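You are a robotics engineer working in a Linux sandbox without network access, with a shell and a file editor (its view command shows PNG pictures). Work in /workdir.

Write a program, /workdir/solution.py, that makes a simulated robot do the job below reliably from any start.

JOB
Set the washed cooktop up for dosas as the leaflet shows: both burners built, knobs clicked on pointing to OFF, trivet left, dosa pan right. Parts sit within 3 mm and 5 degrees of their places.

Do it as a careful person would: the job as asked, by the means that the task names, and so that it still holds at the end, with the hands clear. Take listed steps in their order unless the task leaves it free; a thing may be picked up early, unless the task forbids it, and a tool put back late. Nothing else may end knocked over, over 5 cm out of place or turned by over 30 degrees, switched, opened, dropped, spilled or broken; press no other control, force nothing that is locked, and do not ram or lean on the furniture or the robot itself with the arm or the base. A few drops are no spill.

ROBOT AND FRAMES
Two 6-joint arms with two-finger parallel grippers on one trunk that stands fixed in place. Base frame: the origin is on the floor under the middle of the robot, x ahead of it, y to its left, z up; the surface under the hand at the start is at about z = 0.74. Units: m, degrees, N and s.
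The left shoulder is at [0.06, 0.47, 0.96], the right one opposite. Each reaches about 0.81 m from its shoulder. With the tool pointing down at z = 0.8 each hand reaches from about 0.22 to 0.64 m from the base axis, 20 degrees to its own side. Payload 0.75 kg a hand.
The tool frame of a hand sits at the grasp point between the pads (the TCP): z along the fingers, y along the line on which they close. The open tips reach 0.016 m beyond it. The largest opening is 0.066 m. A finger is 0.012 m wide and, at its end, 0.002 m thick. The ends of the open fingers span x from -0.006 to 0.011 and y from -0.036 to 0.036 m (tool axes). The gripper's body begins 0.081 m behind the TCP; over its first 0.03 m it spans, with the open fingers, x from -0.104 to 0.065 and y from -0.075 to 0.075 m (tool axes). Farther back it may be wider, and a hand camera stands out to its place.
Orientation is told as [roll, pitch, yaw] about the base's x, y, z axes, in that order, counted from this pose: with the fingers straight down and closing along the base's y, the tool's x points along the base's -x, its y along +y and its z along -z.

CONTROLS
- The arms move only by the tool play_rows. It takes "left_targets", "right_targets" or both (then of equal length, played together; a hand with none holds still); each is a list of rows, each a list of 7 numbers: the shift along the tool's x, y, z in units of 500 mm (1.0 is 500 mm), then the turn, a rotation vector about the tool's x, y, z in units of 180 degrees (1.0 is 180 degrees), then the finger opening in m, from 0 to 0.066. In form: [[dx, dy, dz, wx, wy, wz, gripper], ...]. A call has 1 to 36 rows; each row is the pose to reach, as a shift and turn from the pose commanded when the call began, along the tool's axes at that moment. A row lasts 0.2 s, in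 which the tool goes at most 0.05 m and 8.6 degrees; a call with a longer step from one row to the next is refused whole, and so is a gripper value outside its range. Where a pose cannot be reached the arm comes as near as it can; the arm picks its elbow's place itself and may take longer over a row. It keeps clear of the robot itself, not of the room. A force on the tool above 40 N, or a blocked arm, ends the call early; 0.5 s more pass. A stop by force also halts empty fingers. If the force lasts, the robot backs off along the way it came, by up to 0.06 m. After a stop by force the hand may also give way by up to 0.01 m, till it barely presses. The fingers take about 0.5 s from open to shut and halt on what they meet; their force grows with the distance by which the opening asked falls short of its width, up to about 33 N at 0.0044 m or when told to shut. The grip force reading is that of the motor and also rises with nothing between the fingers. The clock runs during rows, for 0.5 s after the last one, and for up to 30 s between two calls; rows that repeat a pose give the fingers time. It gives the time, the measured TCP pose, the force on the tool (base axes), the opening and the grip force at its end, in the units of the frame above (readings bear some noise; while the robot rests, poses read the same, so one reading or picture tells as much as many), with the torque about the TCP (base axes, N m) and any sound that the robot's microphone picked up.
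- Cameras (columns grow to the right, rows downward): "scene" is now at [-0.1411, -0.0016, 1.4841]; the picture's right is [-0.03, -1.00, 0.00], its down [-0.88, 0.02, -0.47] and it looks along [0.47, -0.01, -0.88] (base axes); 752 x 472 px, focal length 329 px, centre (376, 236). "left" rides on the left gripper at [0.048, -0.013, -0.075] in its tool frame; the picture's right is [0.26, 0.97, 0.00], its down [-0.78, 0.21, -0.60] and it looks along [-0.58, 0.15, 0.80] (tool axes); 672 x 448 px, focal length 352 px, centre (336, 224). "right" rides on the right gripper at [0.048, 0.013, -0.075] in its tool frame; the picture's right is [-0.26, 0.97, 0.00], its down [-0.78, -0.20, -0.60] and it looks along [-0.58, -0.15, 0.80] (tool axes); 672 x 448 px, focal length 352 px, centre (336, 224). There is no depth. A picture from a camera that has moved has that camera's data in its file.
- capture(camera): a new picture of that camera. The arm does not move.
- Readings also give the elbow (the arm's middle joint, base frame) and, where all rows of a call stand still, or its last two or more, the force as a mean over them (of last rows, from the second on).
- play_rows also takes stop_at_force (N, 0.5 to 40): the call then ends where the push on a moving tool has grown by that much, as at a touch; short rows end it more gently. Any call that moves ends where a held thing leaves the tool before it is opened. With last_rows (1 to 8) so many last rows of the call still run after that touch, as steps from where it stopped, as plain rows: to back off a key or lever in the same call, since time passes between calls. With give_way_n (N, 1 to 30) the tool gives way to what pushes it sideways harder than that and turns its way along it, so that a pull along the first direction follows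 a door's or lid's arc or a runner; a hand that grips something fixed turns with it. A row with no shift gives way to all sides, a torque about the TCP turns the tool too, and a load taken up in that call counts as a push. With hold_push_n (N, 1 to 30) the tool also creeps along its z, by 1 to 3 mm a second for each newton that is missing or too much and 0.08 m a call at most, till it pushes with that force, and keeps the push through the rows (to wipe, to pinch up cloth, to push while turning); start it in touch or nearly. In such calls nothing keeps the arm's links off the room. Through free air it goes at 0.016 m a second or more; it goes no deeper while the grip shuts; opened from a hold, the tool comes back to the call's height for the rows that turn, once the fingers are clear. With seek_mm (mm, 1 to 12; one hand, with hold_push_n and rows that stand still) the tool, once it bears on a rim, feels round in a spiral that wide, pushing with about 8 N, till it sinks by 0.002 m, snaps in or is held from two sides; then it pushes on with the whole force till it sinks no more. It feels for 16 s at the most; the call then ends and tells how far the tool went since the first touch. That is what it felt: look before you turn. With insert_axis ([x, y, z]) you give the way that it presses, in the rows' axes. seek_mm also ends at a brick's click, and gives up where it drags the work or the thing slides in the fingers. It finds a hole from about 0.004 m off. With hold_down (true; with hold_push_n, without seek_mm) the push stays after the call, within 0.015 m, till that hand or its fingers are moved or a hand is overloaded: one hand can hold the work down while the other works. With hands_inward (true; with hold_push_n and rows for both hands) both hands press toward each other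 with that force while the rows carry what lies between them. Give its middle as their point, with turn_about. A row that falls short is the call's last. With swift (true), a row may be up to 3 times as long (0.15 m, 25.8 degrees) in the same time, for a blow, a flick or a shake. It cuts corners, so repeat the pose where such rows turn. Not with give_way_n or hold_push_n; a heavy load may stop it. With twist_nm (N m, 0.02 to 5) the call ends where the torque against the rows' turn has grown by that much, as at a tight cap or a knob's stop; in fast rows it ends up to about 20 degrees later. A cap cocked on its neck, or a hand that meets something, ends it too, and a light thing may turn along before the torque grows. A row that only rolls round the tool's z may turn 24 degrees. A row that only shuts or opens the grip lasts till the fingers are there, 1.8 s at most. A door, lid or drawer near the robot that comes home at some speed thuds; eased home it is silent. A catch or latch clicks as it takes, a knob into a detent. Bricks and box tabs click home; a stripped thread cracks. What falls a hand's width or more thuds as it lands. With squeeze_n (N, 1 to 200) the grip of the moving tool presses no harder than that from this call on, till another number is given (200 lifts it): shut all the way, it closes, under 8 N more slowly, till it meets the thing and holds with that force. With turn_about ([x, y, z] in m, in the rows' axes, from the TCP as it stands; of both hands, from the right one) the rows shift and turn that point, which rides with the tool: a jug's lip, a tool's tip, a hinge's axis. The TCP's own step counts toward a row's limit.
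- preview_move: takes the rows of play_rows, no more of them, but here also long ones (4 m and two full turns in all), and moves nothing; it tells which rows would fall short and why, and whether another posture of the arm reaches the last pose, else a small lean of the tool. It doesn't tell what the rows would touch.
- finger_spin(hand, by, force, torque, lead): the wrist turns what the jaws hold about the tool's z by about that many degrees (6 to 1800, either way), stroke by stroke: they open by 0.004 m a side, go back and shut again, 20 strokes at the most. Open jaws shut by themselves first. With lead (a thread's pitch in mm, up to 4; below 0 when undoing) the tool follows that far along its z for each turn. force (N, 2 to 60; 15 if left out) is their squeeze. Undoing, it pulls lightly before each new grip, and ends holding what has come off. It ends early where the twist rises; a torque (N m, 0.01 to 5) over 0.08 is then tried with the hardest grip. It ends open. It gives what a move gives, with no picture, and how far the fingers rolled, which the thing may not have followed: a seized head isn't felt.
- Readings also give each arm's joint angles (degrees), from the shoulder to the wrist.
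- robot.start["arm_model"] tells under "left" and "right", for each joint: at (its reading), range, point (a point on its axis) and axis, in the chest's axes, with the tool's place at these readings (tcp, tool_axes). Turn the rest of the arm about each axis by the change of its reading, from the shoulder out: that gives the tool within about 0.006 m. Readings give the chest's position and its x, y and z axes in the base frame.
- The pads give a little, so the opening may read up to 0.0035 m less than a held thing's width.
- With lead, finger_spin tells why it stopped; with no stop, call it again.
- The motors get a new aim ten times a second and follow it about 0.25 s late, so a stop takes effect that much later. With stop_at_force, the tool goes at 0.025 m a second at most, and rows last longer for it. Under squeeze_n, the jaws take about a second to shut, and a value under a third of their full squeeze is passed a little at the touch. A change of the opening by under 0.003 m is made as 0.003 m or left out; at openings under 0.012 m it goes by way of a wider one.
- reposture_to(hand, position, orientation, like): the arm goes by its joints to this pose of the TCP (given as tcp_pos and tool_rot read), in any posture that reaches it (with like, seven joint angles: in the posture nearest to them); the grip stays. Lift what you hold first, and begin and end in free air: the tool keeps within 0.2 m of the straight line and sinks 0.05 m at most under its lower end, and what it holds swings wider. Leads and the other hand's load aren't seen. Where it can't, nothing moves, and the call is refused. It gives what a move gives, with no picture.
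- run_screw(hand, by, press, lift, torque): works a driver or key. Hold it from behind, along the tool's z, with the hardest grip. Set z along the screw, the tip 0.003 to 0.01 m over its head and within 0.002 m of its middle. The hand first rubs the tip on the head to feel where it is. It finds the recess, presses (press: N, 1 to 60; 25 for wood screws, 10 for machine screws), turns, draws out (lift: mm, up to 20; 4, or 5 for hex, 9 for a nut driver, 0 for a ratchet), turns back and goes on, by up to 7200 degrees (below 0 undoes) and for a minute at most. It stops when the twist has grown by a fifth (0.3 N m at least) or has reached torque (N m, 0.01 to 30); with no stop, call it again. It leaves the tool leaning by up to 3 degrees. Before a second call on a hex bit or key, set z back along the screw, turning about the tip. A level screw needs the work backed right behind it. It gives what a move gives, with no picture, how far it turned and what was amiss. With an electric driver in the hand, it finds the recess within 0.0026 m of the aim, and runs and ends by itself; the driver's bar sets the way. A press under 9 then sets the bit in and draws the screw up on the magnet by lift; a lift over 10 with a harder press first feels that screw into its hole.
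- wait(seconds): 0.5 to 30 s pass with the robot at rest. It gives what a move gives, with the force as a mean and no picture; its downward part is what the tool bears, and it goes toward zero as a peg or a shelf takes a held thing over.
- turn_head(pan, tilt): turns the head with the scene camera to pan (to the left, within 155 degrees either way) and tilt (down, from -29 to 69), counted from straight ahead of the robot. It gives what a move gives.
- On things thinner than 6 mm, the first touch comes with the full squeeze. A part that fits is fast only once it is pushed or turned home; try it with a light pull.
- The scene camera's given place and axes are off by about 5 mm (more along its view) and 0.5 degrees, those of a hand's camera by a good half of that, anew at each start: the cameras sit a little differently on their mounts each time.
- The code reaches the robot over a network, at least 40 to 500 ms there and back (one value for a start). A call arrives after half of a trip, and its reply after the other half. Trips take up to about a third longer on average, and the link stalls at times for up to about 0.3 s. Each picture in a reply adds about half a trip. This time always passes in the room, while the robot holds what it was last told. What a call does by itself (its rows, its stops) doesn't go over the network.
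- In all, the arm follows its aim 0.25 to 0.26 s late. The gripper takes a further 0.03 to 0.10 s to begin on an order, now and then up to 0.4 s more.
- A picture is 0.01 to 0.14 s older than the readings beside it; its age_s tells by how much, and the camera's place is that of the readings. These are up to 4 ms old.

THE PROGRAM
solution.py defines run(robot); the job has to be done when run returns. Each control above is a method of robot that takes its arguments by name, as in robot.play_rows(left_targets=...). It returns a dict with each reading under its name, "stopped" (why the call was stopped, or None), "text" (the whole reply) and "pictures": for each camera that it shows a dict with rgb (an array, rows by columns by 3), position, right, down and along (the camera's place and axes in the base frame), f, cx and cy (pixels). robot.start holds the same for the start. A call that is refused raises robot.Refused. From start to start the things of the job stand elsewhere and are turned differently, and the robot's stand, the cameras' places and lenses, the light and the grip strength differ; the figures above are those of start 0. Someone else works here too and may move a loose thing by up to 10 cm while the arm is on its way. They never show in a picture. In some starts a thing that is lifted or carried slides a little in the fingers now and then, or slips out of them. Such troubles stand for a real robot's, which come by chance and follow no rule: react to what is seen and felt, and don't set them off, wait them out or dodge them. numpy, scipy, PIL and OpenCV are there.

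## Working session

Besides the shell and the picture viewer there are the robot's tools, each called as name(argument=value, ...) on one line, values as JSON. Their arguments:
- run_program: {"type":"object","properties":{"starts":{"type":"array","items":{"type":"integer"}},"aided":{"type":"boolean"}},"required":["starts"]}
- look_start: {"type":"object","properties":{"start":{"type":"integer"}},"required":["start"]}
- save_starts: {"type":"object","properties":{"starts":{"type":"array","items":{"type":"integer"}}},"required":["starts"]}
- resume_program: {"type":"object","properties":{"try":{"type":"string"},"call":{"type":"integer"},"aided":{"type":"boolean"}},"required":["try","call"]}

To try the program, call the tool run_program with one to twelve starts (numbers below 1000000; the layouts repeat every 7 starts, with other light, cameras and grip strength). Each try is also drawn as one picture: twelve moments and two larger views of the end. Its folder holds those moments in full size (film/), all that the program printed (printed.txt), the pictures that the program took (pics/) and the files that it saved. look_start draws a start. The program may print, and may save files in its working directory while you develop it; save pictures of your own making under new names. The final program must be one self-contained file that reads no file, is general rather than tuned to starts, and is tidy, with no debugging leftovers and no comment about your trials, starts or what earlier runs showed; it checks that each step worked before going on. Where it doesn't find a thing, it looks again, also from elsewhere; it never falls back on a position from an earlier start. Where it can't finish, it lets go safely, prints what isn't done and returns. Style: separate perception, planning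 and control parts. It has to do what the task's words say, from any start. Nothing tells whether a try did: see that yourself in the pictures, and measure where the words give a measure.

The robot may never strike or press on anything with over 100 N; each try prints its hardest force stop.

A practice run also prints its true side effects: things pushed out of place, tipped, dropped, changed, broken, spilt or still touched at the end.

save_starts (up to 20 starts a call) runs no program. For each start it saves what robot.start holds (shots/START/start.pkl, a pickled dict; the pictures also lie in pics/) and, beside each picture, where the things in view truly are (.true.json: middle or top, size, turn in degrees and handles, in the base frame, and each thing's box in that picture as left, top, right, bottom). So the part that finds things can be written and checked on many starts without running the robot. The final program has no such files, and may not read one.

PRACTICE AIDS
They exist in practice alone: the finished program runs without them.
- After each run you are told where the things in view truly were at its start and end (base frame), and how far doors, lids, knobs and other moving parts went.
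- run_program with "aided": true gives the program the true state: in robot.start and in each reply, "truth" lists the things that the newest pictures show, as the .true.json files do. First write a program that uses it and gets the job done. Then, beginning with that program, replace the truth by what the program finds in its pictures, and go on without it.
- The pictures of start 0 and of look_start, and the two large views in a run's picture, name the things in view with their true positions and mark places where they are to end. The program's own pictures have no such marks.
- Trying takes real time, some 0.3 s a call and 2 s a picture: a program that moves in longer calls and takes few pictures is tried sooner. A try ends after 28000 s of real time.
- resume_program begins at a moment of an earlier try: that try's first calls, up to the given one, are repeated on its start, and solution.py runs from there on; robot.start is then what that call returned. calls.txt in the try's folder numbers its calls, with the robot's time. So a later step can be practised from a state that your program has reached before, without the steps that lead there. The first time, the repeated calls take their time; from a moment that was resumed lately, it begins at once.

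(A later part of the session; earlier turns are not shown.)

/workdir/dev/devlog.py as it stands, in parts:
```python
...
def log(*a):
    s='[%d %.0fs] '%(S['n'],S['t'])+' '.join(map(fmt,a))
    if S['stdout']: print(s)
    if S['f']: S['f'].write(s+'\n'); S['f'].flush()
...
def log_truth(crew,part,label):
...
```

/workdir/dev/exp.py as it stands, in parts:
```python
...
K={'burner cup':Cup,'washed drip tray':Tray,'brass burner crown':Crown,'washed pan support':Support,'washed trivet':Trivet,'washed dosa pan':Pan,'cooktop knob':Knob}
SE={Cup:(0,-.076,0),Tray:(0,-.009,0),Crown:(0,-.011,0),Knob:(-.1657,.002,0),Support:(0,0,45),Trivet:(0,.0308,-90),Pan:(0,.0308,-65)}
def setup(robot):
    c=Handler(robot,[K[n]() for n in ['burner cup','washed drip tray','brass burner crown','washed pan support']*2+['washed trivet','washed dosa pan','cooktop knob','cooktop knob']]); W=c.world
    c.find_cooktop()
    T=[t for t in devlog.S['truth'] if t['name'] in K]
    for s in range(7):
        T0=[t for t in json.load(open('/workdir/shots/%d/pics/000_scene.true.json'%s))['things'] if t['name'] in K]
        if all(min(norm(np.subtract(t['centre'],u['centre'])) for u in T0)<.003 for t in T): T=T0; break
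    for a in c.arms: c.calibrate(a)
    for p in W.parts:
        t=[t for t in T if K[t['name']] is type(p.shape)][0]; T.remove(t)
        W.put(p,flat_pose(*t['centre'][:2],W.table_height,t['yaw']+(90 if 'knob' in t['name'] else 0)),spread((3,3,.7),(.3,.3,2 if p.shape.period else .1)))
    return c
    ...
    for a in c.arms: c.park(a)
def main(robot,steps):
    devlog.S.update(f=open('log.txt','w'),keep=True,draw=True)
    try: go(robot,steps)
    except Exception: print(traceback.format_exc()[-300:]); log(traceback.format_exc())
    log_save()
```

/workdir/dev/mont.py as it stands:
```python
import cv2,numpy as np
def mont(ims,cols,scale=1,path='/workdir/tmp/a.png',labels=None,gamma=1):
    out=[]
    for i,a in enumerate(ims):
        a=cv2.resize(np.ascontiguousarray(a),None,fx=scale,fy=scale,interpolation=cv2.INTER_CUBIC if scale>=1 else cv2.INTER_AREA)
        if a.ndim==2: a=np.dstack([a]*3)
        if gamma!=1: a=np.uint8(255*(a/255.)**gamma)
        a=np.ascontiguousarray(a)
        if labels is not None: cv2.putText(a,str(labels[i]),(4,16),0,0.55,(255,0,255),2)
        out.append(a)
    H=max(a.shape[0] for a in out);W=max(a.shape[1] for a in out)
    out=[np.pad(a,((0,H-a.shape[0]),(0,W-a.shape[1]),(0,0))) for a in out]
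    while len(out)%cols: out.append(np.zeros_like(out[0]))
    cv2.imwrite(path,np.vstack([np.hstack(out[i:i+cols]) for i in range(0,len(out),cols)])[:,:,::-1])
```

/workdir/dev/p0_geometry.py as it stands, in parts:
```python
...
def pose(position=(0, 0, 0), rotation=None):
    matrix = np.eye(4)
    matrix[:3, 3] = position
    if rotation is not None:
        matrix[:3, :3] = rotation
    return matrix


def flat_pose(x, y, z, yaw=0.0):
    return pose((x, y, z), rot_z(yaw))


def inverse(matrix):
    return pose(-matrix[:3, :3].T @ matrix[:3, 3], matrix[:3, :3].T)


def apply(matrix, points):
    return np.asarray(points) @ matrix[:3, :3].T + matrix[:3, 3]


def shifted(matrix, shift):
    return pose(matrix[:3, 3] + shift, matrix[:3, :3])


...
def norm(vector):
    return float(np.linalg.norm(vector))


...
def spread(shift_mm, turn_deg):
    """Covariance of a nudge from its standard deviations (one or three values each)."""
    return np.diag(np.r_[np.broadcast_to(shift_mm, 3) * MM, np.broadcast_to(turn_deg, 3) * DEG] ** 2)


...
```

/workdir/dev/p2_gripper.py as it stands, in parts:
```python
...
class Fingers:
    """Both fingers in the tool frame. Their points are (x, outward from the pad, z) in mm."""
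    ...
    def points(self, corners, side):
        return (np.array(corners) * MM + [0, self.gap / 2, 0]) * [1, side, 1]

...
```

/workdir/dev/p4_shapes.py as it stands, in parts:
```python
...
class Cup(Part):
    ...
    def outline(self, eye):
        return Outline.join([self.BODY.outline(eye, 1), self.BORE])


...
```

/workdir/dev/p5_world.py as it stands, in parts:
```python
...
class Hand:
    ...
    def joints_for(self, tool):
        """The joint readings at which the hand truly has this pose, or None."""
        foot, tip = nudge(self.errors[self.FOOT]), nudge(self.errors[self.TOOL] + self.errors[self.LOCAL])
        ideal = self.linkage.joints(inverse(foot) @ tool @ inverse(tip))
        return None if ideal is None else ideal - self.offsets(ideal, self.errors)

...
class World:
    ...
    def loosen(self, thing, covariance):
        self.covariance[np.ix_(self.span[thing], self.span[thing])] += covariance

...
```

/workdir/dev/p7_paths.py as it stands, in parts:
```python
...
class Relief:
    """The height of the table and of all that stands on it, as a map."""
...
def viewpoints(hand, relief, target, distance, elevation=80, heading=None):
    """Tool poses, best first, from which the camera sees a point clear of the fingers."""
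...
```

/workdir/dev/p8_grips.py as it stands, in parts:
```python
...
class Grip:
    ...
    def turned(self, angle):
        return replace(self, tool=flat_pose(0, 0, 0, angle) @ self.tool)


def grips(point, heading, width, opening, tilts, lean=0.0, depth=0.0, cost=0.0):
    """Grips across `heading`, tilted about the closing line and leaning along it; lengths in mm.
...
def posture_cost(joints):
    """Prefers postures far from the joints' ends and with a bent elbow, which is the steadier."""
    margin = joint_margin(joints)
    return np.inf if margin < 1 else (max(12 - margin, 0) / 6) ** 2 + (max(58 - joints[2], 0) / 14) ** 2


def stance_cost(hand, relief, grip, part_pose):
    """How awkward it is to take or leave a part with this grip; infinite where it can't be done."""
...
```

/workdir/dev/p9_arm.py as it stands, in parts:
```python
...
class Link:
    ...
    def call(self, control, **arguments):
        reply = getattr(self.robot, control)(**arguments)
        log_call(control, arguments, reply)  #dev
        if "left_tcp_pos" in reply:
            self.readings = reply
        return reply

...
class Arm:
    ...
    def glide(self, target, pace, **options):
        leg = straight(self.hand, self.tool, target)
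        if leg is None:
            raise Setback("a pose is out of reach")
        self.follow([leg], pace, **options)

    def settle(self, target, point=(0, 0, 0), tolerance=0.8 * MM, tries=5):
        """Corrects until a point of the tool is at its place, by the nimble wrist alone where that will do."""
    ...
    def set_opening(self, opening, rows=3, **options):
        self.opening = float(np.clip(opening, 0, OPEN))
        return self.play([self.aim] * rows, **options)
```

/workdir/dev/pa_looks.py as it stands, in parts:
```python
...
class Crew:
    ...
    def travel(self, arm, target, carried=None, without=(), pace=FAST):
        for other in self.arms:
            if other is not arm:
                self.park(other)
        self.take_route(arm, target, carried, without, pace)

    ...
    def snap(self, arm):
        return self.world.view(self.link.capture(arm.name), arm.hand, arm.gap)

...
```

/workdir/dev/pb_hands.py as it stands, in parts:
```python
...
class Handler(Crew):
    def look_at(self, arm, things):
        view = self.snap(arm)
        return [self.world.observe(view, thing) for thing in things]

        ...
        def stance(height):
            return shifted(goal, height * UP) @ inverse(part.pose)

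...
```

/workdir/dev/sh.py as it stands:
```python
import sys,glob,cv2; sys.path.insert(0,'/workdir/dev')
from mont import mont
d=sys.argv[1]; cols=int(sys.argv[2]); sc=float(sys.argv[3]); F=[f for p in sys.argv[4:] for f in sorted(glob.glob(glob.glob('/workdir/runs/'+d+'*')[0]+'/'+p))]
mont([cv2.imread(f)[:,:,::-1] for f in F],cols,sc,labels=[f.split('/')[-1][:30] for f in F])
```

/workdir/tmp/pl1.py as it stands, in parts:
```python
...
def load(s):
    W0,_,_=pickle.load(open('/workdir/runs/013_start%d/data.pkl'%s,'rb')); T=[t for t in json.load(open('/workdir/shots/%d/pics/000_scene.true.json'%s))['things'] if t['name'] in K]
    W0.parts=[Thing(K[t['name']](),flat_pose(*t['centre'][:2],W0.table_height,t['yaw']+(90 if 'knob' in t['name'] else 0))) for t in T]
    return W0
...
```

View /workdir/tmp/a.png

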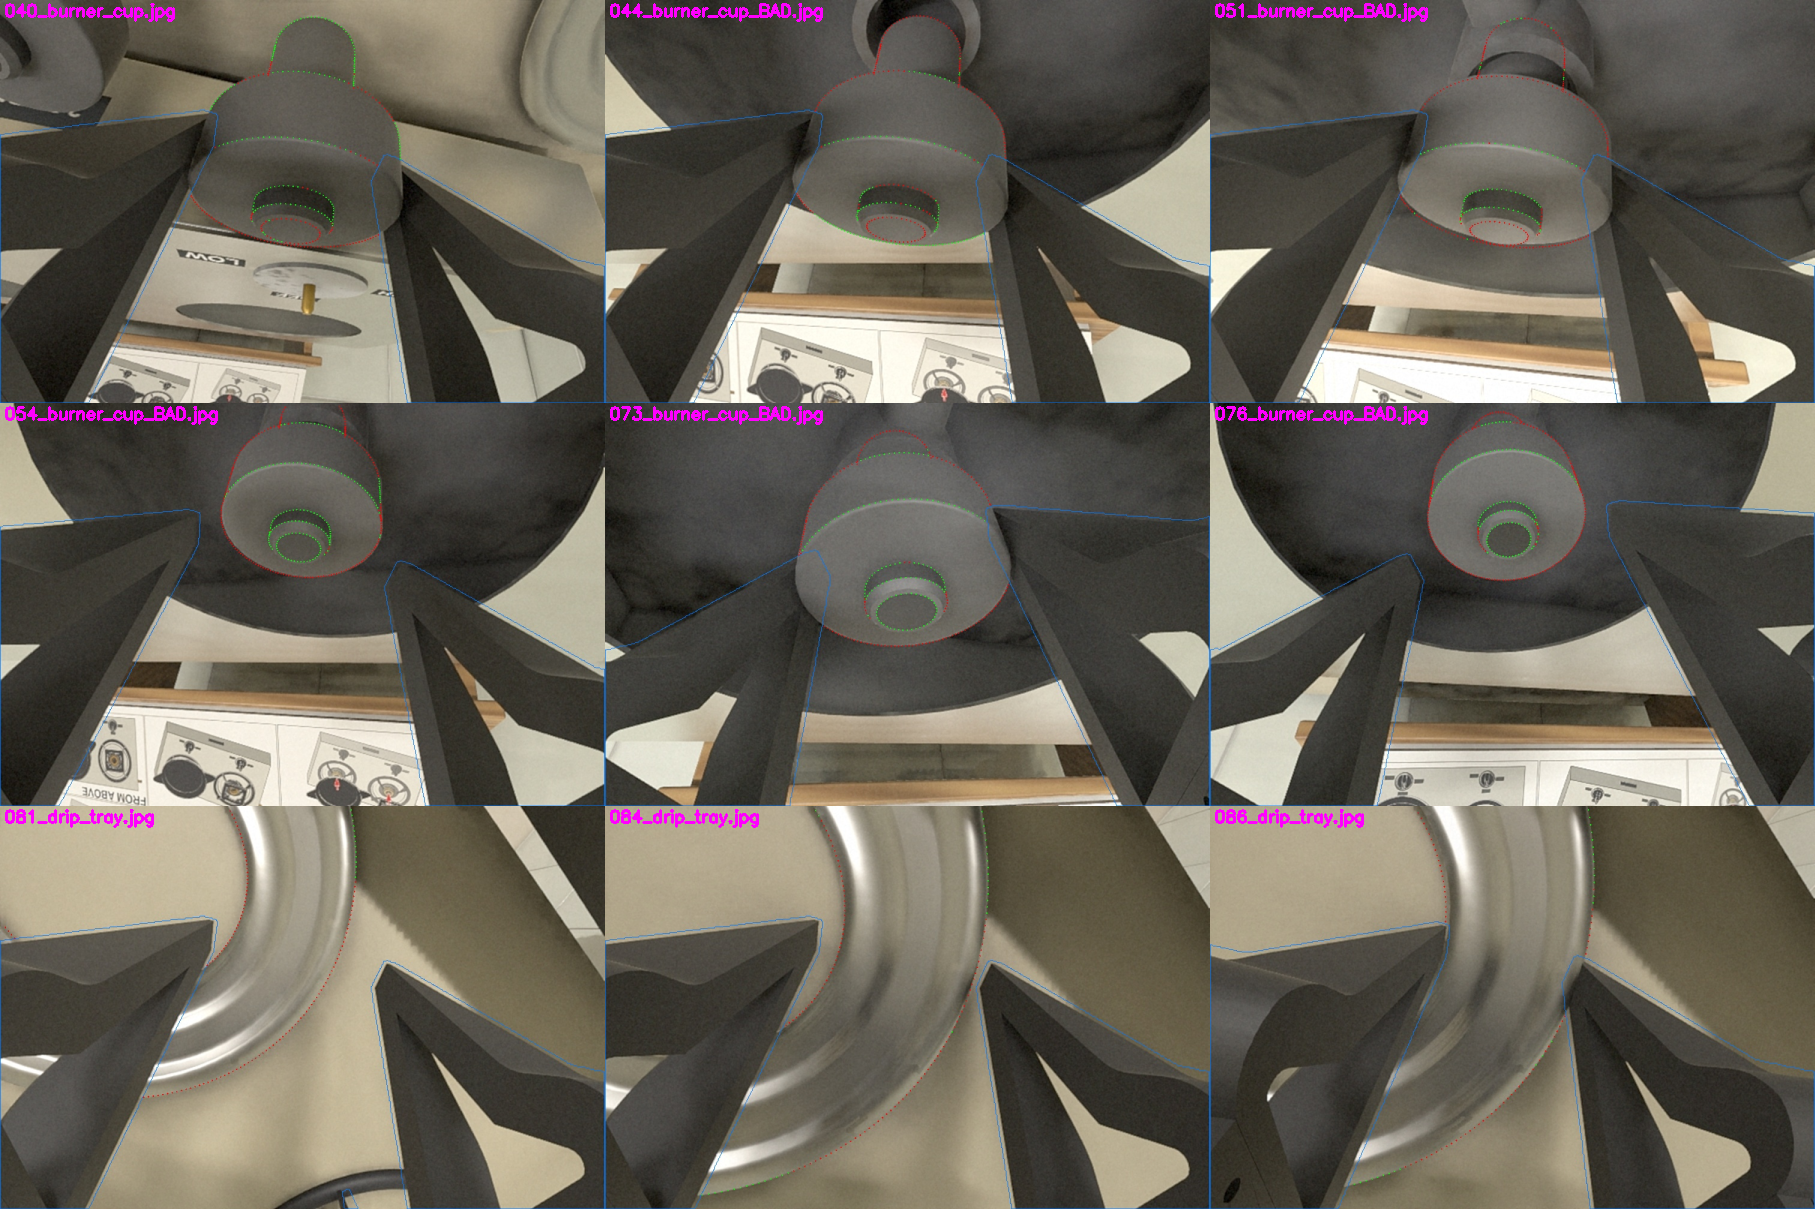

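```bash
cd /workdir; sed -i 's/self.BODY.outline(eye, 1), self.BORE/self.BODY.outline(eye, 0), self.BORE/' dev/p4_shapes.py
python3 - <<'EOF'
s=open('/workdir/dev/exp.py').read()
s=s.replace("flat_pose(*t['centre'][:2],W.table_height,t['yaw']+(90 if 'knob' in t['name'] else 0)),spread((3,3,.7)","flat_pose(*t['centre'][:2],W.table_height,t['yaw']+(90 if 'knob' in t['name'] else 0)),spread((8,8,2)")
s=s.replace("SE={Cup:(0,-.076,0),Tray:(0,-.009,0),Crown:(0,-.011,0)","SE={Cup:(0,-.071,0),Tray:(0,-.009,0),Crown:(0,-.0063,0)")
s=s.replace("def main(robot,steps):","def main(robot,steps,go=go):")
open('/workdir/dev/exp.py','w').write(s)
EOF
cat > solution.py <<'EOF'
import sys; sys.path.insert(0,'/workdir/dev')
from exp import *
def probe(robot,_):
    c=setup(robot); W=c.world; arm=c.arms[0]; part=max((p for p in W.parts if type(p.shape) is Tray),key=lambda p:p.pose[1,3])
    for tool in (viewpoints(arm.hand,Relief(W),part.pose[:3,3],.25)[0],viewpoints(arm.hand,Relief(W),part.pose[:3,3],.22,50,-30)[0],viewpoints(arm.hand,Relief(W),part.pose[:3,3],.22,50,60)[0]):
        c.travel(arm,tool); c.look_at(arm,[part])
    for tilt,lean,z,lift in [(0,0,8,0),(0,0,5,0),(0,0,3,0),(0,0,1,0),(0,0,-4,1),(0,-6,-2,1),(12,0,-4,1),(12,-6,-2,1),(22,-3,-3,1),(0,8,-1,1)]:
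        g=grips((68,0,z),90,43,56,[tilt],lean=lean)[0]; R=Relief(W,[part])
        g=min((g.turned(a) for a in range(0,360,15)),key=lambda g:posture_cost(arm.hand.joints_for(g.stance(part.pose)))+.002*norm(arm.hand.joints_for(g.stance(part.pose))-arm.joints))
        arm.opening=g.opening; c.travel(arm,g.stance(part.pose,NEAR)); c.look_at(arm,[part]); arm.settle(g.stance(part.pose,NEAR),tolerance=1.5*MM)
        arm.glide(g.stance(part.pose),SLOW,free=False)
        tips=apply(inverse(part.pose)@arm.tool,Fingers(.043).points(Fingers.TIP,1)),apply(inverse(part.pose)@arm.tool,Fingers(.043).points(Fingers.TIP,-1))
        arm.set_opening(0,rows=4); log('PROBE',tilt,lean,z,'tips',np.array(tips)[:,:,2].ravel()/MM,'gap',arm.gap/MM); c.snap(arm); log_truth(c,part,'closed')
        if lift:
            T0=arm.tool
            try:
                arm.glide(shifted(T0,.02*UP),CREEP); c.snap(arm); log('PROBE held gap',arm.gap/MM); log_truth(c,part,'lifted')
                arm.glide(T0,CREEP,free=False)
            except Setback as e: log('PROBE lost')
        arm.set_opening(.06,rows=4); arm.glide(arm.tool@pose((0,0,-.1)),CARRY); W.loosen(part,spread((6,6,.1),.01)); c.look_at(arm,[part])
def run(robot):
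    main(robot,None,probe)
EOF
```

```text
(no output)
```

run_program(starts=[0], aided=true)

```text
start 0: the program ran to its end; ended at 106 s after 44 calls; force stops 1, the hardest at 52 N; side effects: none; picture: runs/017_start0/film.png
truly, at the start (base frame, m): burner cup middle [0.351, 0.064, 0.777], turned -77.0 degrees; washed drip tray middle [0.29, 0.222, 0.747], turned -92.0 degrees; brass burner crown middle [0.352, -0.121, 0.748], turned -120.0 degrees; washed pan support middle [0.586, 0.337, 0.755], turned -59.0 degrees; burner cup middle [0.34, -0.023, 0.776], turned -108.0 degrees; washed drip tray middle [0.32, -0.55, 0.747], turned -99.0 degrees; brass burner crown middle [0.257, -0.075, 0.748], turned -92.0 degrees; washed pan support middle [0.412, 0.473, 0.755], turned -39.0 degrees; washed trivet middle [0.291, -0.299, 0.745], turned -61.0 degrees; washed dosa pan middle [0.672, -0.513, 0.753], turned 2.0 degrees; cooktop knob middle [0.249, 0.061, 0.756], turned -30.0 degrees; cooktop knob middle [0.232, -0.158, 0.756], turned -165.0 degrees
truly, at the end (base frame, m): burner cup middle [0.351, 0.064, 0.777], turned -77.0 degrees; washed drip tray middle [0.29, 0.222, 0.747], turned -92.0 degrees; brass burner crown middle [0.352, -0.121, 0.748], turned -120.0 degrees; washed pan support middle [0.586, 0.337, 0.755], turned -59.0 degrees; burner cup middle [0.34, -0.023, 0.776], turned -108.0 degrees; washed drip tray middle [0.32, -0.55, 0.747], turned -99.0 degrees; brass burner crown middle [0.257, -0.075, 0.748], turned -92.0 degrees; washed pan support middle [0.412, 0.473, 0.755], turned -39.0 degrees; washed trivet middle [0.291, -0.299, 0.745], turned -61.0 degrees; washed dosa pan middle [0.672, -0.513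, 0.753], turned 2.0 degrees; cooktop knob middle [0.249, 0.061, 0.756], turned -30.0 degrees; cooktop knob middle [0.232, -0.158, 0.756], turned -165.0 degrees
ns)
    ~~~~~~~~~~~^^^^^^^^^^^^^^^^^^^^^^^^
  File "/workdir/dev/p9_arm.py", line 112, in follow
    raise Setback(stopped)
p9_arm.Setback: stopped in row 6 (left hand): the force on the tool passed its limit at 52 N (the readings are from after the stop); the commanded pose is now the measured one
```

```bash
cd /workdir/runs/017_start0; grep "PROBE\|TRUTH\|BAD\|STOP\|rror" log.txt | cut -c1-150
```

```text
[44 106s] STOP play_rows stopped in row 6 (left hand): the force on the tool passed its limit at 52 N (the readings are from after the stop); the comm
```

```bash
cd /workdir/runs/017_start0; tail -32 log.txt | head -18| cut -c1-170; python3 - <<'EOF'
import pickle,numpy as np
np.set_printoptions(suppress=True,precision=3,linewidth=200)
L=pickle.load(open('log.pkl','rb'))
for n,k,r in L[-7:]:
    if n=='play_rows': print(len(k['left_targets']),r['time_s'],r['left_tcp_pos'],r['left_joint angles'],r['left_contact_force'],r['left_finger_gap'])
print(np.array(L[-1][1]['left_targets']))
print(L[-1][2]['text'][:600]); print(L[-1][2].keys())
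EOF
cd /workdir; python3 dev/sh.py 017 2 0.9 'fits/03[1-9]*' 'fits/04*'
```

```text
[33 81s]   short [ 0.2  -0.05  0.17 -0.16 -0.31  0.62] [-1 -1  1  1 -1 -1] bias [ 0.02  0.08 -0.06 -0.01  0.08  0.03] fr [ 0.    0.04  0.1  -0.08  0.05  0.03]
[34 81s]   fit left drip tray  OK sup 0.579 len 612 sur 2.34 [ 1.24  0.35 -1.18  0.31  0.24 -0.04] sd [0.07 0.07 0.13 0.09 0.08 0.35]
[35 87s]   short [-0.11 -0.06  0.07  0.11 -0.12 -0.11] [ 1  1 -1  1  1  1] bias [ 0.06  0.07 -0.03 -0.04  0.01  0.24] fr [-0.02  0.05  0.12 -0.1   0.08 -0.02]
[36 87s]   fit left drip tray  OK sup 0.509 len 613 sur 1.51 [ 0.22 -0.15  1.16 -0.06  0.05  0.05] sd [0.09 0.05 0.13 0.1  0.09 0.34]
[37 91s]   short [-0.69  0.49 -0.01 -0.1  -0.15 -0.01] [-1  1  1 -1 -1 -1] bias [ 0.04  0.06 -0.01 -0.02 -0.01  0.22] fr [-0.03  0.04  0.11 -0.08  0.07 -0.04]
[38 91s]   fit left drip tray  OK sup 0.398 len 436 sur 2.01 [-0.13  0.55 -0.81 -0.02  0.12 -0.06] sd [0.11 0.08 0.18 0.11 0.13 0.34]
[38 91s]   settle [-3.84 -4.1   4.57 -0.38 -0.17 -0.55]
[39 94s]   short [-0.75  0.62  0.   -0.2  -0.23 -0.17] [-1  1 -1 -1 -1  0] bias [-0.25  0.16 -0.02 -0.04 -0.04  0.22] fr [ 0.02  0.09  0.11 -0.07  0.08 -0.03]
[39 94s]   settle [-3.65 -4.7   4.48 -0.38 -0.16 -0.45]
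[40 97s]   short [-0.74  0.55  0.11 -0.31 -0.48 -0.09] [-1  1  0 -1 -1 -1] bias [-0.6   0.38 -0.02 -0.08 -0.09  0.22] fr [ 0.07  0.14  0.11 -0.06  0.1  -0.03]
[40 97s]   settle [-4.04 -4.7   4.44 -0.29  0.04 -0.45]
[41 99s]   short [-0.75  0.55  0.06 -0.32 -0.22 -0.08] [-1  1  0 -1 -1  0] bias [-0.94  0.53 -0.02 -0.14 -0.18  0.2 ] fr [ 0.12  0.19  0.11 -0.02  0.15 -0.03]
[41 99s]   settle [-3.73 -5.1   4.18 -0.45 -0.09 -0.45]
[42 102s]   short [-0.75  0.55  0.06 -0.32 -0.22 -0.08] [-1  1  0 -1 -1  0] bias [-1.29  0.68 -0.02 -0.2  -0.23  0.2 ] fr [ 0.17  0.24  0.11  0.01  0.17 -0.03]
[42 102s]   settle [-3.73 -5.1   4.18 -0.45 -0.09 -0.45]
[43 104s]   short [-0.75  0.52  0.09 -0.32 -0.22 -0.08] [-1  1  0 -1 -1  0] bias [-1.64  0.82 -0.02 -0.27 -0.27  0.2 ] fr [ 0.22  0.29  0.11  0.04  0.2  -0.03]
[43 104s]   settle gave up [-3.63 -5.2   4.08 -0.45 -0.09 -0.45]
[44 106s] STOP play_rows stopped in row 6 (left hand): the force on the tool passed its limit at 52 N (the readings are from after the stop); the commanded pose is now th
9 94.1 [0.3378, 0.1786, 0.8087] [46.5, 25.9, 0.0, 104.8, -0.4, 52.0, 86.7] [-6.7, 3.0, 9.8] 0.0546
9 96.7 [0.3374, 0.1786, 0.8087] [46.5, 26.0, 0.0, 104.7, -0.3, 52.3, 86.6] [-10.5, 5.4, 9.5] 0.055
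9 99.2 [0.3377, 0.1782, 0.8084] [46.5, 26.0, 0.0, 104.7, -0.3, 52.0, 86.6] [-6.3, -1.5, 11.7] 0.0546
9 101.7 [0.3377, 0.1782, 0.8084] [46.5, 26.0, 0.0, 104.7, -0.3, 52.0, 86.6] [-13.4, 3.6, 12.9] 0.0546
9 104.1 [0.3378, 0.1781, 0.8083] [46.5, 26.0, 0.0, 104.7, -0.3, 52.0, 86.6] [-13.7, 4.4, 14.1] 0.0542
12 106.0 [0.3369, 0.1777, 0.807] [46.6, 25.9, 0.0, 105.3, -0.2, 51.0, 86.5] [-3.3, 3.9, 3.3] 0.055
[[ 0.002  0.004  0.005 -0.002  0.001 -0.     0.056]
 [-0.001  0.009  0.013 -0.005  0.    -0.001  0.056]
 [-0.001  0.009  0.019 -0.005  0.    -0.001  0.056]
 [-0.003  0.009  0.031 -0.006  0.    -0.001  0.056]
 [-0.005  0.01   0.048 -0.006  0.    -0.002  0.056]
 [-0.007  0.01   0.066 -0.007  0.    -0.002  0.056]
 [-0.009  0.011  0.084 -0.007  0.    -0.003  0.056]
 [-0.01   0.011  0.095 -0.008 -0.    -0.003  0.056]
 [-0.011  0.011  0.101 -0.008 -0.    -0.003  0.056]
 [-0.011  0.011  0.101 -0.008 -0.    -0.003  0.056]
 [-0.011  0.011  0.101 -0.008 -0.    -0.003  0.056]
 [-0.004 -0.002  0.082 -0.001  0.    -0.001  0.056]]
time_s: 106.0
left_tcp_pos: [0.3369, 0.1777, 0.807]
left_tool_rot: [2.2, 0.0, 39.8]
left_contact_force: [-3.3, 3.9, 3.3]
left_wrist_torque: [-0.33, -0.39, 0.02]
left_finger_gap: 0.055
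left_gripper_force: 0.0
left_joint angles: [46.6, 25.9, 0.0, 105.3, -0.2, 51.0, 86.5]
left_elbow: [0.1869, 0.3359, 1.2038]
right_tcp_pos: [0.273, -0.5172, 1.0785]
right_tool_rot: [0.0, 1.7, -1.4]
right_contact_force: [0.9, -0.2, -0.5]
right_wrist_torque: [-0.02, 0.01, 0.03]
right_finger_gap: 0.0659
right_gripper_force: 0.0
right_joint angles: [-12.2, -25.5, 0.0, 111.3, -0.3, 95.9, -10.9]
right_elbow: [-0.0141, -0
dict_keys(['stopped', 'text', 'time_s', 'left_tcp_pos', 'left_tool_rot', 'left_contact_force', 'left_wrist_torque', 'left_finger_gap', 'left_gripper_force', 'left_joint angles', 'left_elbow', 'right_tcp_pos', 'right_tool_rot', 'right_contact_force', 'right_wrist_torque', 'right_finger_gap', 'right_gripper_force', 'right_joint angles', 'right_elbow', "left joints allow a turn about the tool's z of", 'chest position', 'chest axes', 'head pan, tilt', 'stops so far', 'stopped in row 6 (left hand)', 'truth', 'pictures'])
```

View /workdir/tmp/a.png

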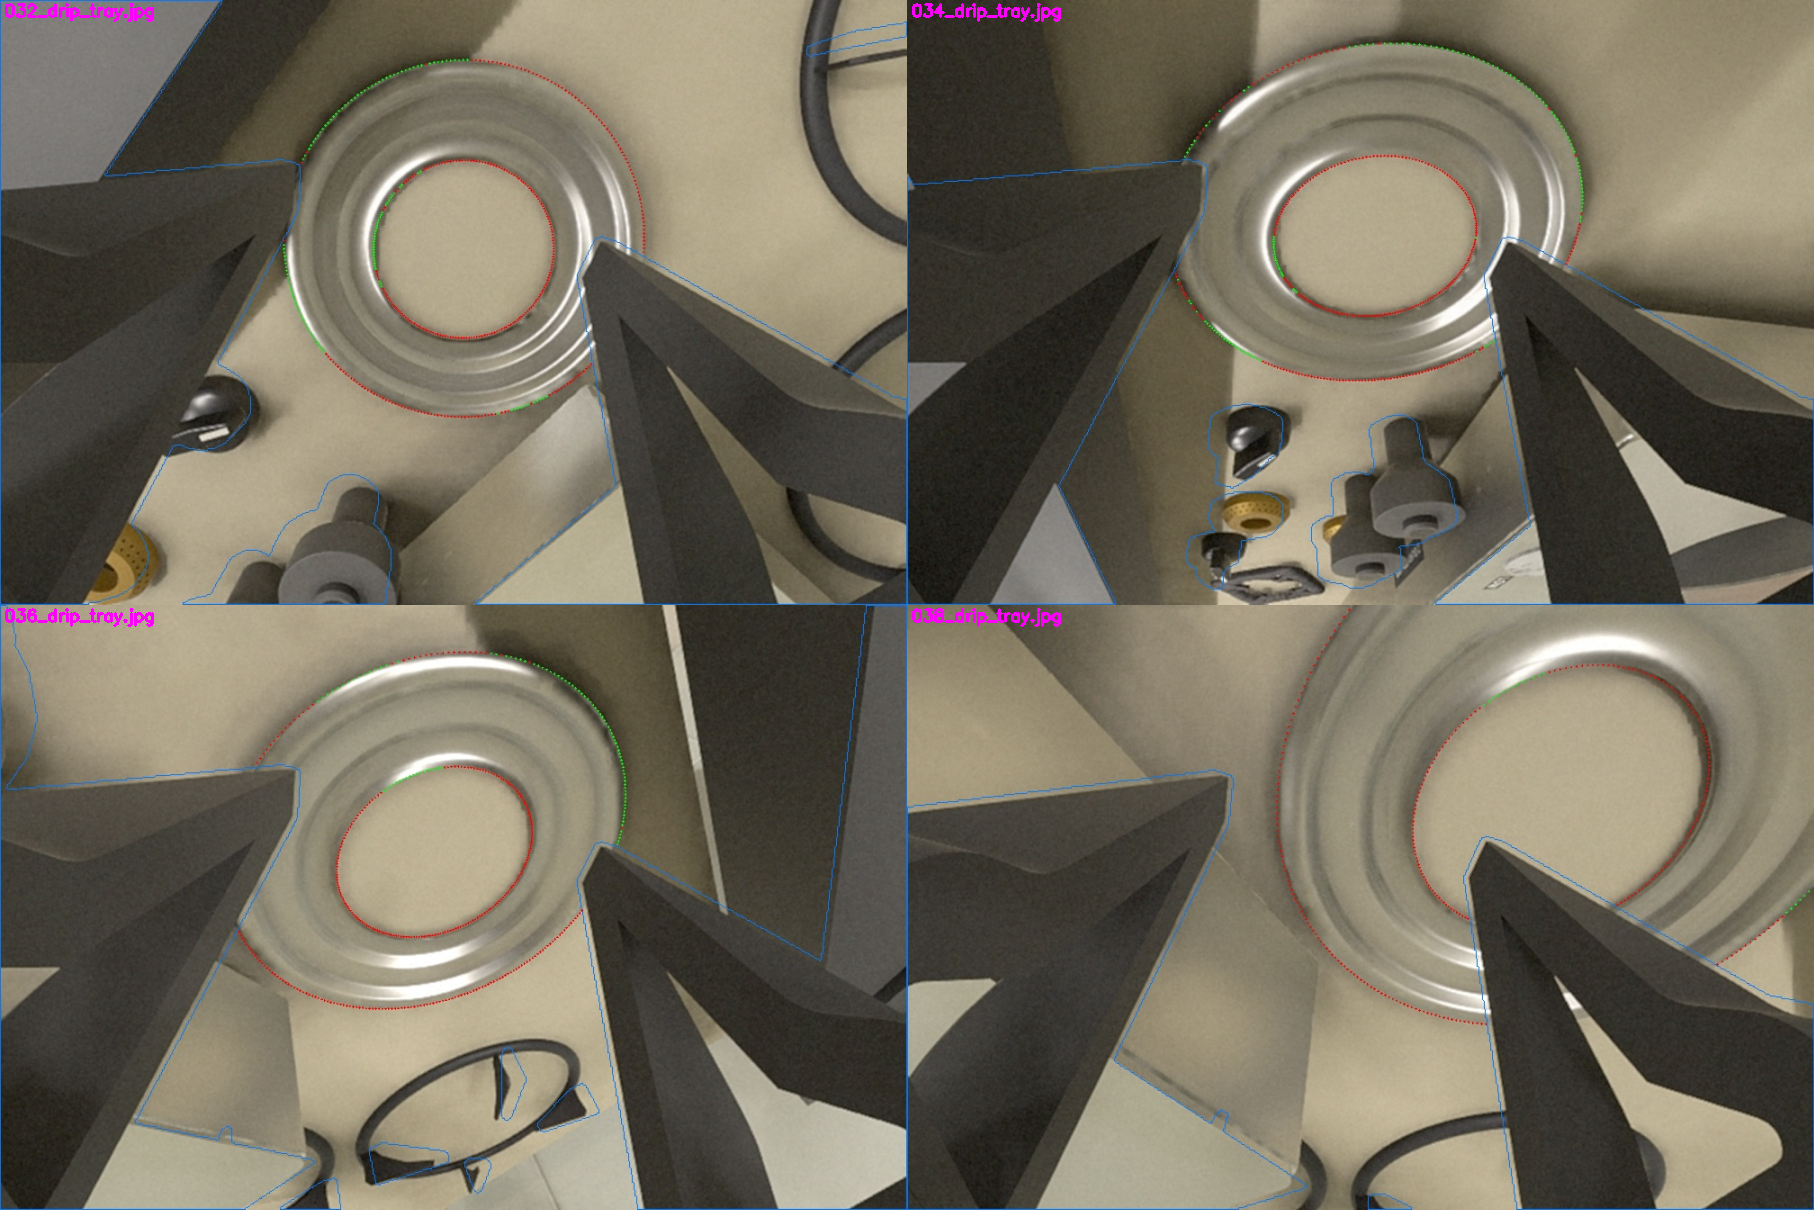

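```bash
cd /workdir; python3 - <<'EOF'
s=open('solution.py').read()
s=s.replace("posture_cost(arm.hand.joints_for(g.stance(part.pose)))+.002*norm(arm.hand.joints_for(g.stance(part.pose))-arm.joints))","stance_cost(arm.hand,R,g,part.pose)+.002*norm(arm.hand.joints_for(g.stance(part.pose))-arm.joints))")
s=s.replace(",viewpoints(arm.hand,Relief(W),part.pose[:3,3],.22,50,-30)[0],viewpoints(arm.hand,Relief(W),part.pose[:3,3],.22,50,60)[0])",",)")
open('solution.py','w').write(s)
EOF
```

```text
(no output)
```

run_program(starts=[0], aided=true)

```text
start 0: the program ran to its end; ended at 262 s after 133 calls; force stops 0; side effects: none; picture: runs/018_start0/film.png
truly, at the start (base frame, m): burner cup middle [0.351, 0.064, 0.777], turned -77.0 degrees; washed drip tray middle [0.29, 0.222, 0.747], turned -92.0 degrees; brass burner crown middle [0.352, -0.121, 0.748], turned -120.0 degrees; washed pan support middle [0.586, 0.337, 0.755], turned -59.0 degrees; burner cup middle [0.34, -0.023, 0.776], turned -108.0 degrees; washed drip tray middle [0.32, -0.55, 0.747], turned -99.0 degrees; brass burner crown middle [0.257, -0.075, 0.748], turned -92.0 degrees; washed pan support middle [0.412, 0.473, 0.755], turned -39.0 degrees; washed trivet middle [0.291, -0.299, 0.745], turned -61.0 degrees; washed dosa pan middle [0.672, -0.513, 0.753], turned 2.0 degrees; cooktop knob middle [0.249, 0.061, 0.756], turned -30.0 degrees; cooktop knob middle [0.232, -0.158, 0.756], turned -165.0 degrees
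truly, at the end (base frame, m): burner cup middle [0.351, 0.064, 0.777], turned -77.0 degrees; washed drip tray middle [0.302, 0.174, 0.747], turned -97.0 degrees; brass burner crown middle [0.352, -0.121, 0.748], turned -120.0 degrees; washed pan support middle [0.586, 0.337, 0.755], turned -59.0 degrees; burner cup middle [0.34, -0.023, 0.776], turned -108.0 degrees; washed drip tray middle [0.32, -0.55, 0.747], turned -99.0 degrees; brass burner crown middle [0.257, -0.075, 0.748], turned -92.0 degrees; washed pan support middle [0.412, 0.473, 0.755], turned -39.0 degrees; washed trivet middle [0.291, -0.299, 0.745], turned -61.0 degrees; washed dosa pan middle [0.672, -0.513, 0.753], turned 2.0 degrees; cooktop knob middle [0.249, 0.061, 0.756], turned -30.0 degrees; cooktop knob middle [0.232, -0.158, 0.756], turned -165.0 degrees
```

```bash
cd /workdir/runs/018_start0; grep "PROBE\|TRUTH\|BAD\|STOP\|rror" log.txt | cut -c1-140
```

```text
[38 90s] PROBE 0 0 8 tips [7.51 7.5  7.68 7.67] gap 8.2
[39 90s] TRUTH closed Tray [298. 232. 749.] z [739. 759.] yaw -96 tilt 1 | est-true [ 0.3  -8.73  0.15] dyaw 0 lean 0.25
[46 107s] PROBE 0 0 5 tips [3.14 3.18 3.4  3.45] gap 25
[47 107s] TRUTH closed Tray [293. 224. 747.] z [740. 755.] yaw -105 tilt 0 | est-true [13.88  7.61  1.98] dyaw 0 lean 0.243
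[54 120s] PROBE 0 0 3 tips [1.8  1.81 1.82 1.83] gap 41.3
[55 120s] TRUTH closed Tray [293. 223. 747.] z [740. 755.] yaw -105 tilt 0 | est-true [ 8.2  -0.32  1.89] dyaw 0 lean 0.243
[63 135s] PROBE 0 0 1 tips [0.92 0.93 0.88 0.9 ] gap 41
[64 135s] TRUTH closed Tray [293. 222. 747.] z [740. 755.] yaw -105 tilt 0 | est-true [8.15 0.32 1.75] dyaw 0 lean 0.269
[72 149s] PROBE 0 0 -4 tips [0.3  0.22 0.28 0.21] gap 41
[73 149s] TRUTH closed Tray [297. 218. 747.] z [740. 755.] yaw -102 tilt 0 | est-true [4.02 3.46 1.62] dyaw 0 lean 0.29
[75 152s] PROBE held gap 37.4
[75 152s] TRUTH lifted Tray [298. 218. 760.] z [727. 792.] yaw -101 tilt 12 | est-true [  3.02   3.46 -11.38] dyaw 0 lean 0.29
[84 170s] PROBE 0 -6 -2 tips [1.3  1.24 5.75 5.69] gap 41.3
[85 170s] TRUTH closed Tray [303. 213. 747.] z [740. 755.] yaw -98 tilt 0 | est-true [4.17 4.81 1.57] dyaw 0 lean 0.303
[87 174s] PROBE held gap 38.6
[87 174s] TRUTH lifted Tray [305. 214. 760.] z [727. 793.] yaw -96 tilt 12 | est-true [  2.17   3.81 -11.43] dyaw 0 lean 0.303
[96 193s] PROBE 12 0 -4 tips [0.13 2.14 0.01 2.01] gap 39.4
[97 193s] TRUTH closed Tray [308. 211. 747.] z [740. 755.] yaw -96 tilt 0 | est-true [7.01 0.17 1.59] dyaw 0 lean 0.297
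[99 196s] PROBE held gap 24.2
[99 196s] TRUTH lifted Tray [314. 208. 757.] z [729. 784.] yaw -93 tilt 9 | est-true [ 1.01  3.17 -8.41] dyaw 0 lean 0.297
[107 213s] PROBE 12 -6 -2 tips [0.94 2.91 5.45 7.43] gap 41.3
[108 213s] TRUTH closed Tray [311. 195. 747.] z [740. 755.] yaw -92 tilt 0 | est-true [8.21 0.67 1.5 ] dyaw 0 lean 0.34
[109 215s] STOP play_rows stopped in row 7 (left hand): the held thing left the tool; the commanded pose is now the measured one
[109 215s] PROBE lost
[117 230s] PROBE 22 -3 -3 tips [0.75 4.33 2.58 6.16] gap 41.3
[118 230s] TRUTH closed Tray [301. 193. 747.] z [740. 755.] yaw -86 tilt 0 | est-true [4.17 2.94 1.49] dyaw 0 lean 0.335
[119 232s] STOP play_rows stopped in row 6 (left hand): the held thing left the tool; the commanded pose is now the measured one
[119 232s] PROBE lost
[122 237s]   fit left drip tray  BAD sup 0.267 len 528 sur 3.48 [16.2  12.04 -0.45 -0.02  0.02  0.01] sd [0.2  0.13 0.2  0.11 0.11 0.34]
[124 241s]   fit left drip tray  BAD sup 0.136 len 399 sur 2.65 [15.49  3.3  -0.15  0.01  0.03 -0.  ] sd [0.19 0.31 0.25 0.16 0.12 0.34]
[126 251s] PROBE 0 8 -1 tips [6.99 7.05 1.   1.06] gap 18.3
[127 251s] TRUTH closed Tray [303. 181. 747.] z [740. 755.] yaw -94 tilt 0 | est-true [ 2.17 14.94  1.49] dyaw 0 lean 0.335
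[129 254s] PROBE held gap 9.4
[129 254s] TRUTH lifted Tray [301. 176. 755.] z [735. 776.] yaw -97 tilt 6 | est-true [ 4.17 19.94 -6.51] dyaw 0 lean 0.335
```

```bash
cd /workdir; cat > solution.py <<'EOF'
import sys; sys.path.insert(0,'/workdir/dev')
from exp import *
def probe(robot,_):
    c=setup(robot); W=c.world; arm=c.arms[1]; part=min((p for p in W.parts if type(p.shape) is Tray),key=lambda p:p.pose[1,3])
    for tilt,lean,r,z in [(0,0,85,8),(0,0,85,4),(0,15,84,5),(0,30,82,5),(0,45,80,5),(20,15,84,5),(0,-10,85,6)]:
        c.travel(arm,viewpoints(arm.hand,Relief(W),part.pose[:3,3],.27)[0]); W.loosen(part,spread((10,10,.1),.01)); c.look_at(arm,[part]); c.look_at(arm,[part])
        g=grips((r,0,z),90,8,16,[tilt],lean=lean)[0]; R=Relief(W,[part])
        g=min((g.turned(a) for a in range(0,360,15)),key=lambda g:stance_cost(arm.hand,R,g,part.pose)+.002*norm(arm.hand.joints_for(g.stance(part.pose))-arm.joints))
        if not np.isfinite(stance_cost(arm.hand,R,g,part.pose)): log('PROBE none'); continue
        arm.opening=g.opening; c.travel(arm,g.stance(part.pose,NEAR)); c.look_at(arm,[part]); arm.settle(g.stance(part.pose,NEAR),tolerance=1.5*MM)
        arm.glide(g.stance(part.pose),SLOW,free=False)
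        tips=[apply(inverse(part.pose)@arm.tool,Fingers(.016).points(Fingers.TIP,s)).mean(0) for s in (1,-1)]
        c.snap(arm); arm.set_opening(0,rows=4); log('PROBE',tilt,lean,z,'tips r,z',[np.array([norm(t[:2]),t[2]])/MM for t in tips],'gap',arm.gap/MM); c.snap(arm); log_truth(c,part,'closed')
        T0=arm.tool
        try:
            arm.glide(shifted(T0,.05*UP),SLOW); c.snap(arm); log('PROBE held gap',arm.gap/MM); log_truth(c,part,'lifted')
            c.link.call('wait',seconds=5); c.snap(arm); log_truth(c,part,'later')
            arm.glide(T0,SLOW,free=False)
        except Setback as e: log('PROBE lost')
        arm.set_opening(.02,rows=4); arm.glide(arm.tool@pose((0,0,-.04)),CARRY)
def run(robot):
    main(robot,None,probe)
EOF
```

```text
(no output)
```

run_program(starts=[0], aided=true)

```text
start 0: the program ran to its end; ended at 281 s after 143 calls; force stops 0; side effects: none; picture: runs/019_start0/film.png
truly, at the start (base frame, m): burner cup middle [0.351, 0.064, 0.777], turned -77.0 degrees; washed drip tray middle [0.29, 0.222, 0.747], turned -92.0 degrees; brass burner crown middle [0.352, -0.121, 0.748], turned -120.0 degrees; washed pan support middle [0.586, 0.337, 0.755], turned -59.0 degrees; burner cup middle [0.34, -0.023, 0.776], turned -108.0 degrees; washed drip tray middle [0.32, -0.55, 0.747], turned -99.0 degrees; brass burner crown middle [0.257, -0.075, 0.748], turned -92.0 degrees; washed pan support middle [0.412, 0.473, 0.755], turned -39.0 degrees; washed trivet middle [0.291, -0.299, 0.745], turned -61.0 degrees; washed dosa pan middle [0.672, -0.513, 0.753], turned 2.0 degrees; cooktop knob middle [0.249, 0.061, 0.756], turned -30.0 degrees; cooktop knob middle [0.232, -0.158, 0.756], turned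 -165.0 degrees
truly, at the end (base frame, m): burner cup middle [0.351, 0.064, 0.777], turned -77.0 degrees; washed drip tray middle [0.29, 0.222, 0.747], turned -92.0 degrees; brass burner crown middle [0.352, -0.121, 0.748], turned -120.0 degrees; washed pan support middle [0.586, 0.337, 0.755], turned -59.0 degrees; burner cup middle [0.34, -0.023, 0.776], turned -108.0 degrees; washed drip tray middle [0.327, -0.573, 0.747], turned -94.0 degrees; brass burner crown middle [0.257, -0.075, 0.748], turned -92.0 degrees; washed pan support middle [0.412, 0.473, 0.755], turned -39.0 degrees; washed trivet middle [0.291, -0.299, 0.745], turned -61.0 degrees; washed dosa pan middle [0.672, -0.513, 0.753], turned 2.0 degrees; cooktop knob middle [0.249, 0.061, 0.756], turned -30.0 degrees; cooktop knob middle [0.232, -0.158, 0.756], turned -165.0 degrees
```

```bash
cd /workdir/runs/019_start0; grep "PROBE\|TRUTH\|BAD\|STOP\|rror" log.txt | cut -c1-120; ls pics | tail -3
```

```text
[37 82s] PROBE 0 0 8 tips r,z [array([77.54,  8.98]), array([93.04,  9.  ])] gap 0
[38 82s] TRUTH closed Tray [ 319. -560.  758.] z [732. 783.] yaw -99 tilt 10 | est-true [ 9.91  7.62 -9.33] dyaw 0 lean 
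[40 86s] PROBE held gap 0
[40 86s] TRUTH lifted Tray [ 318. -559.  747.] z [740. 754.] yaw -98 tilt 0 | est-true [10.91  6.62  1.67] dyaw 0 lean 0
[42 92s] TRUTH later Tray [ 318. -559.  747.] z [740. 754.] yaw -98 tilt 0 | est-true [10.91  6.62  1.67] dyaw 0 lean 0.
[53 111s] PROBE 0 0 4 tips r,z [array([78.11,  6.02]), array([93.61,  6.08])] gap 0
[54 111s] TRUTH closed Tray [ 313. -577.  767.] z [729. 805.] yaw -94 tilt 19 | est-true [ 12.07   4.92 -18.38] dyaw 0 l
[56 114s] PROBE held gap 0
[56 114s] TRUTH lifted Tray [ 314. -572.  747.] z [740. 754.] yaw -94 tilt 0 | est-true [11.07 -0.08  1.62] dyaw 0 lean 
[58 120s] TRUTH later Tray [ 314. -572.  747.] z [740. 754.] yaw -94 tilt 0 | est-true [11.07 -0.08  1.62] dyaw 0 lean 0
[69 140s] PROBE 0 15 5 tips r,z [array([76.95,  7.92]), array([91.93,  3.93])] gap 8.2
[70 140s] TRUTH closed Tray [ 310. -559.  760.] z [729. 790.] yaw -88 tilt 13 | est-true [ 12.98  -0.64 -11.31] dyaw 0 l
[72 143s] PROBE held gap 8.2
[72 143s] TRUTH lifted Tray [ 311. -560.  809.] z [779. 839.] yaw -88 tilt 12 | est-true [ 11.98   0.36 -60.31] dyaw 0 l
[74 149s] TRUTH later Tray [ 311. -560.  809.] z [779. 839.] yaw -88 tilt 12 | est-true [ 11.98   0.36 -60.31] dyaw 0 le
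[86 172s] PROBE 0 30 5 tips r,z [array([74.7 ,  9.68]), array([88.1,  1.9])] gap 8.6
[87 172s] TRUTH closed Tray [ 321. -555.  747.] z [740. 755.] yaw -96 tilt 0 | est-true [-3.96 -2.84  1.89] dyaw 0 lean 
[89 175s] PROBE held gap 6.6
[89 175s] TRUTH lifted Tray [ 323. -562.  768.] z [722. 814.] yaw -98 tilt 21 | est-true [ -5.96   4.16 -19.11] dyaw 0 l
[91 181s] TRUTH later Tray [ 323. -562.  768.] z [722. 814.] yaw -98 tilt 21 | est-true [ -5.96   4.16 -19.11] dyaw 0 le
[102 202s] PROBE 0 45 5 tips r,z [array([77.22, 12.34]), array([88.22,  1.42])] gap 7.8
[103 202s] TRUTH closed Tray [ 321. -556.  747.] z [740. 755.] yaw -95 tilt 0 | est-true [ 9.21 -1.46  1.75] dyaw 0 lean
[105 205s] PROBE held gap 4.7
[105 205s] TRUTH lifted Tray [ 319. -565.  768.] z [728. 809.] yaw -94 tilt 20 | est-true [ 11.21   7.54 -19.25] dyaw 0 
[107 211s] TRUTH later Tray [ 319. -565.  768.] z [728. 809.] yaw -94 tilt 20 | est-true [ 11.21   7.54 -19.25] dyaw 0 l
[118 232s] PROBE 20 15 5 tips r,z [array([76.32,  9.47]), array([91.27,  5.38])] gap 8.2
[119 232s] TRUTH closed Tray [ 320. -565.  766.] z [718. 814.] yaw -90 tilt 19 | est-true [  8.88   5.61 -17.14] dyaw 0 
[121 236s] PROBE held gap 8.2
[121 236s] TRUTH lifted Tray [ 319. -565.  810.] z [771. 849.] yaw -89 tilt 15 | est-true [  9.88   5.61 -61.14] dyaw 0 
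[123 242s] TRUTH later Tray [ 319. -565.  810.] z [772. 849.] yaw -89 tilt 14 | est-true [  9.88   5.61 -61.14] dyaw 0 l
[135 264s] PROBE 0 -10 6 tips r,z [array([77.18,  5.42]), array([92.45,  8.12])] gap 0
[136 264s] TRUTH closed Tray [ 324. -573.  761.] z [728. 795.] yaw -92 tilt 14 | est-true [  0.38   7.83 -12.04] dyaw 0 
[138 267s] PROBE held gap 0
[138 267s] TRUTH lifted Tray [ 323. -572.  747.] z [740. 754.] yaw -90 tilt 0 | est-true [1.38 6.83 1.96] dyaw 0 lean 1.
[140 273s] TRUTH later Tray [ 323. -572.  747.] z [740. 754.] yaw -90 tilt 0 | est-true [1.38 6.83 1.96] dyaw 0 lean 1.0
169_right.png
172_right.json
172_right.png
```

```bash
cd /workdir; cat > dev/shp.py <<'EOF'
import sys,glob,pickle,numpy as np; sys.path.insert(0,'/workdir/dev')
from mont import mont
L=pickle.load(open(glob.glob('/workdir/runs/'+sys.argv[1]+'*')[0]+'/log.pkl','rb')); N=[int(a) for a in sys.argv[4:]]
mont([np.uint8(list(L[n-1][2]['pictures'].values())[0]['rgb']) for n in N],int(sys.argv[2]),float(sys.argv[3]),labels=N,gamma=.7)
EOF
python3 dev/shp.py 019 3 0.9 36 38 54 68 70 72 85 87 89
```

```text
(no output)
```

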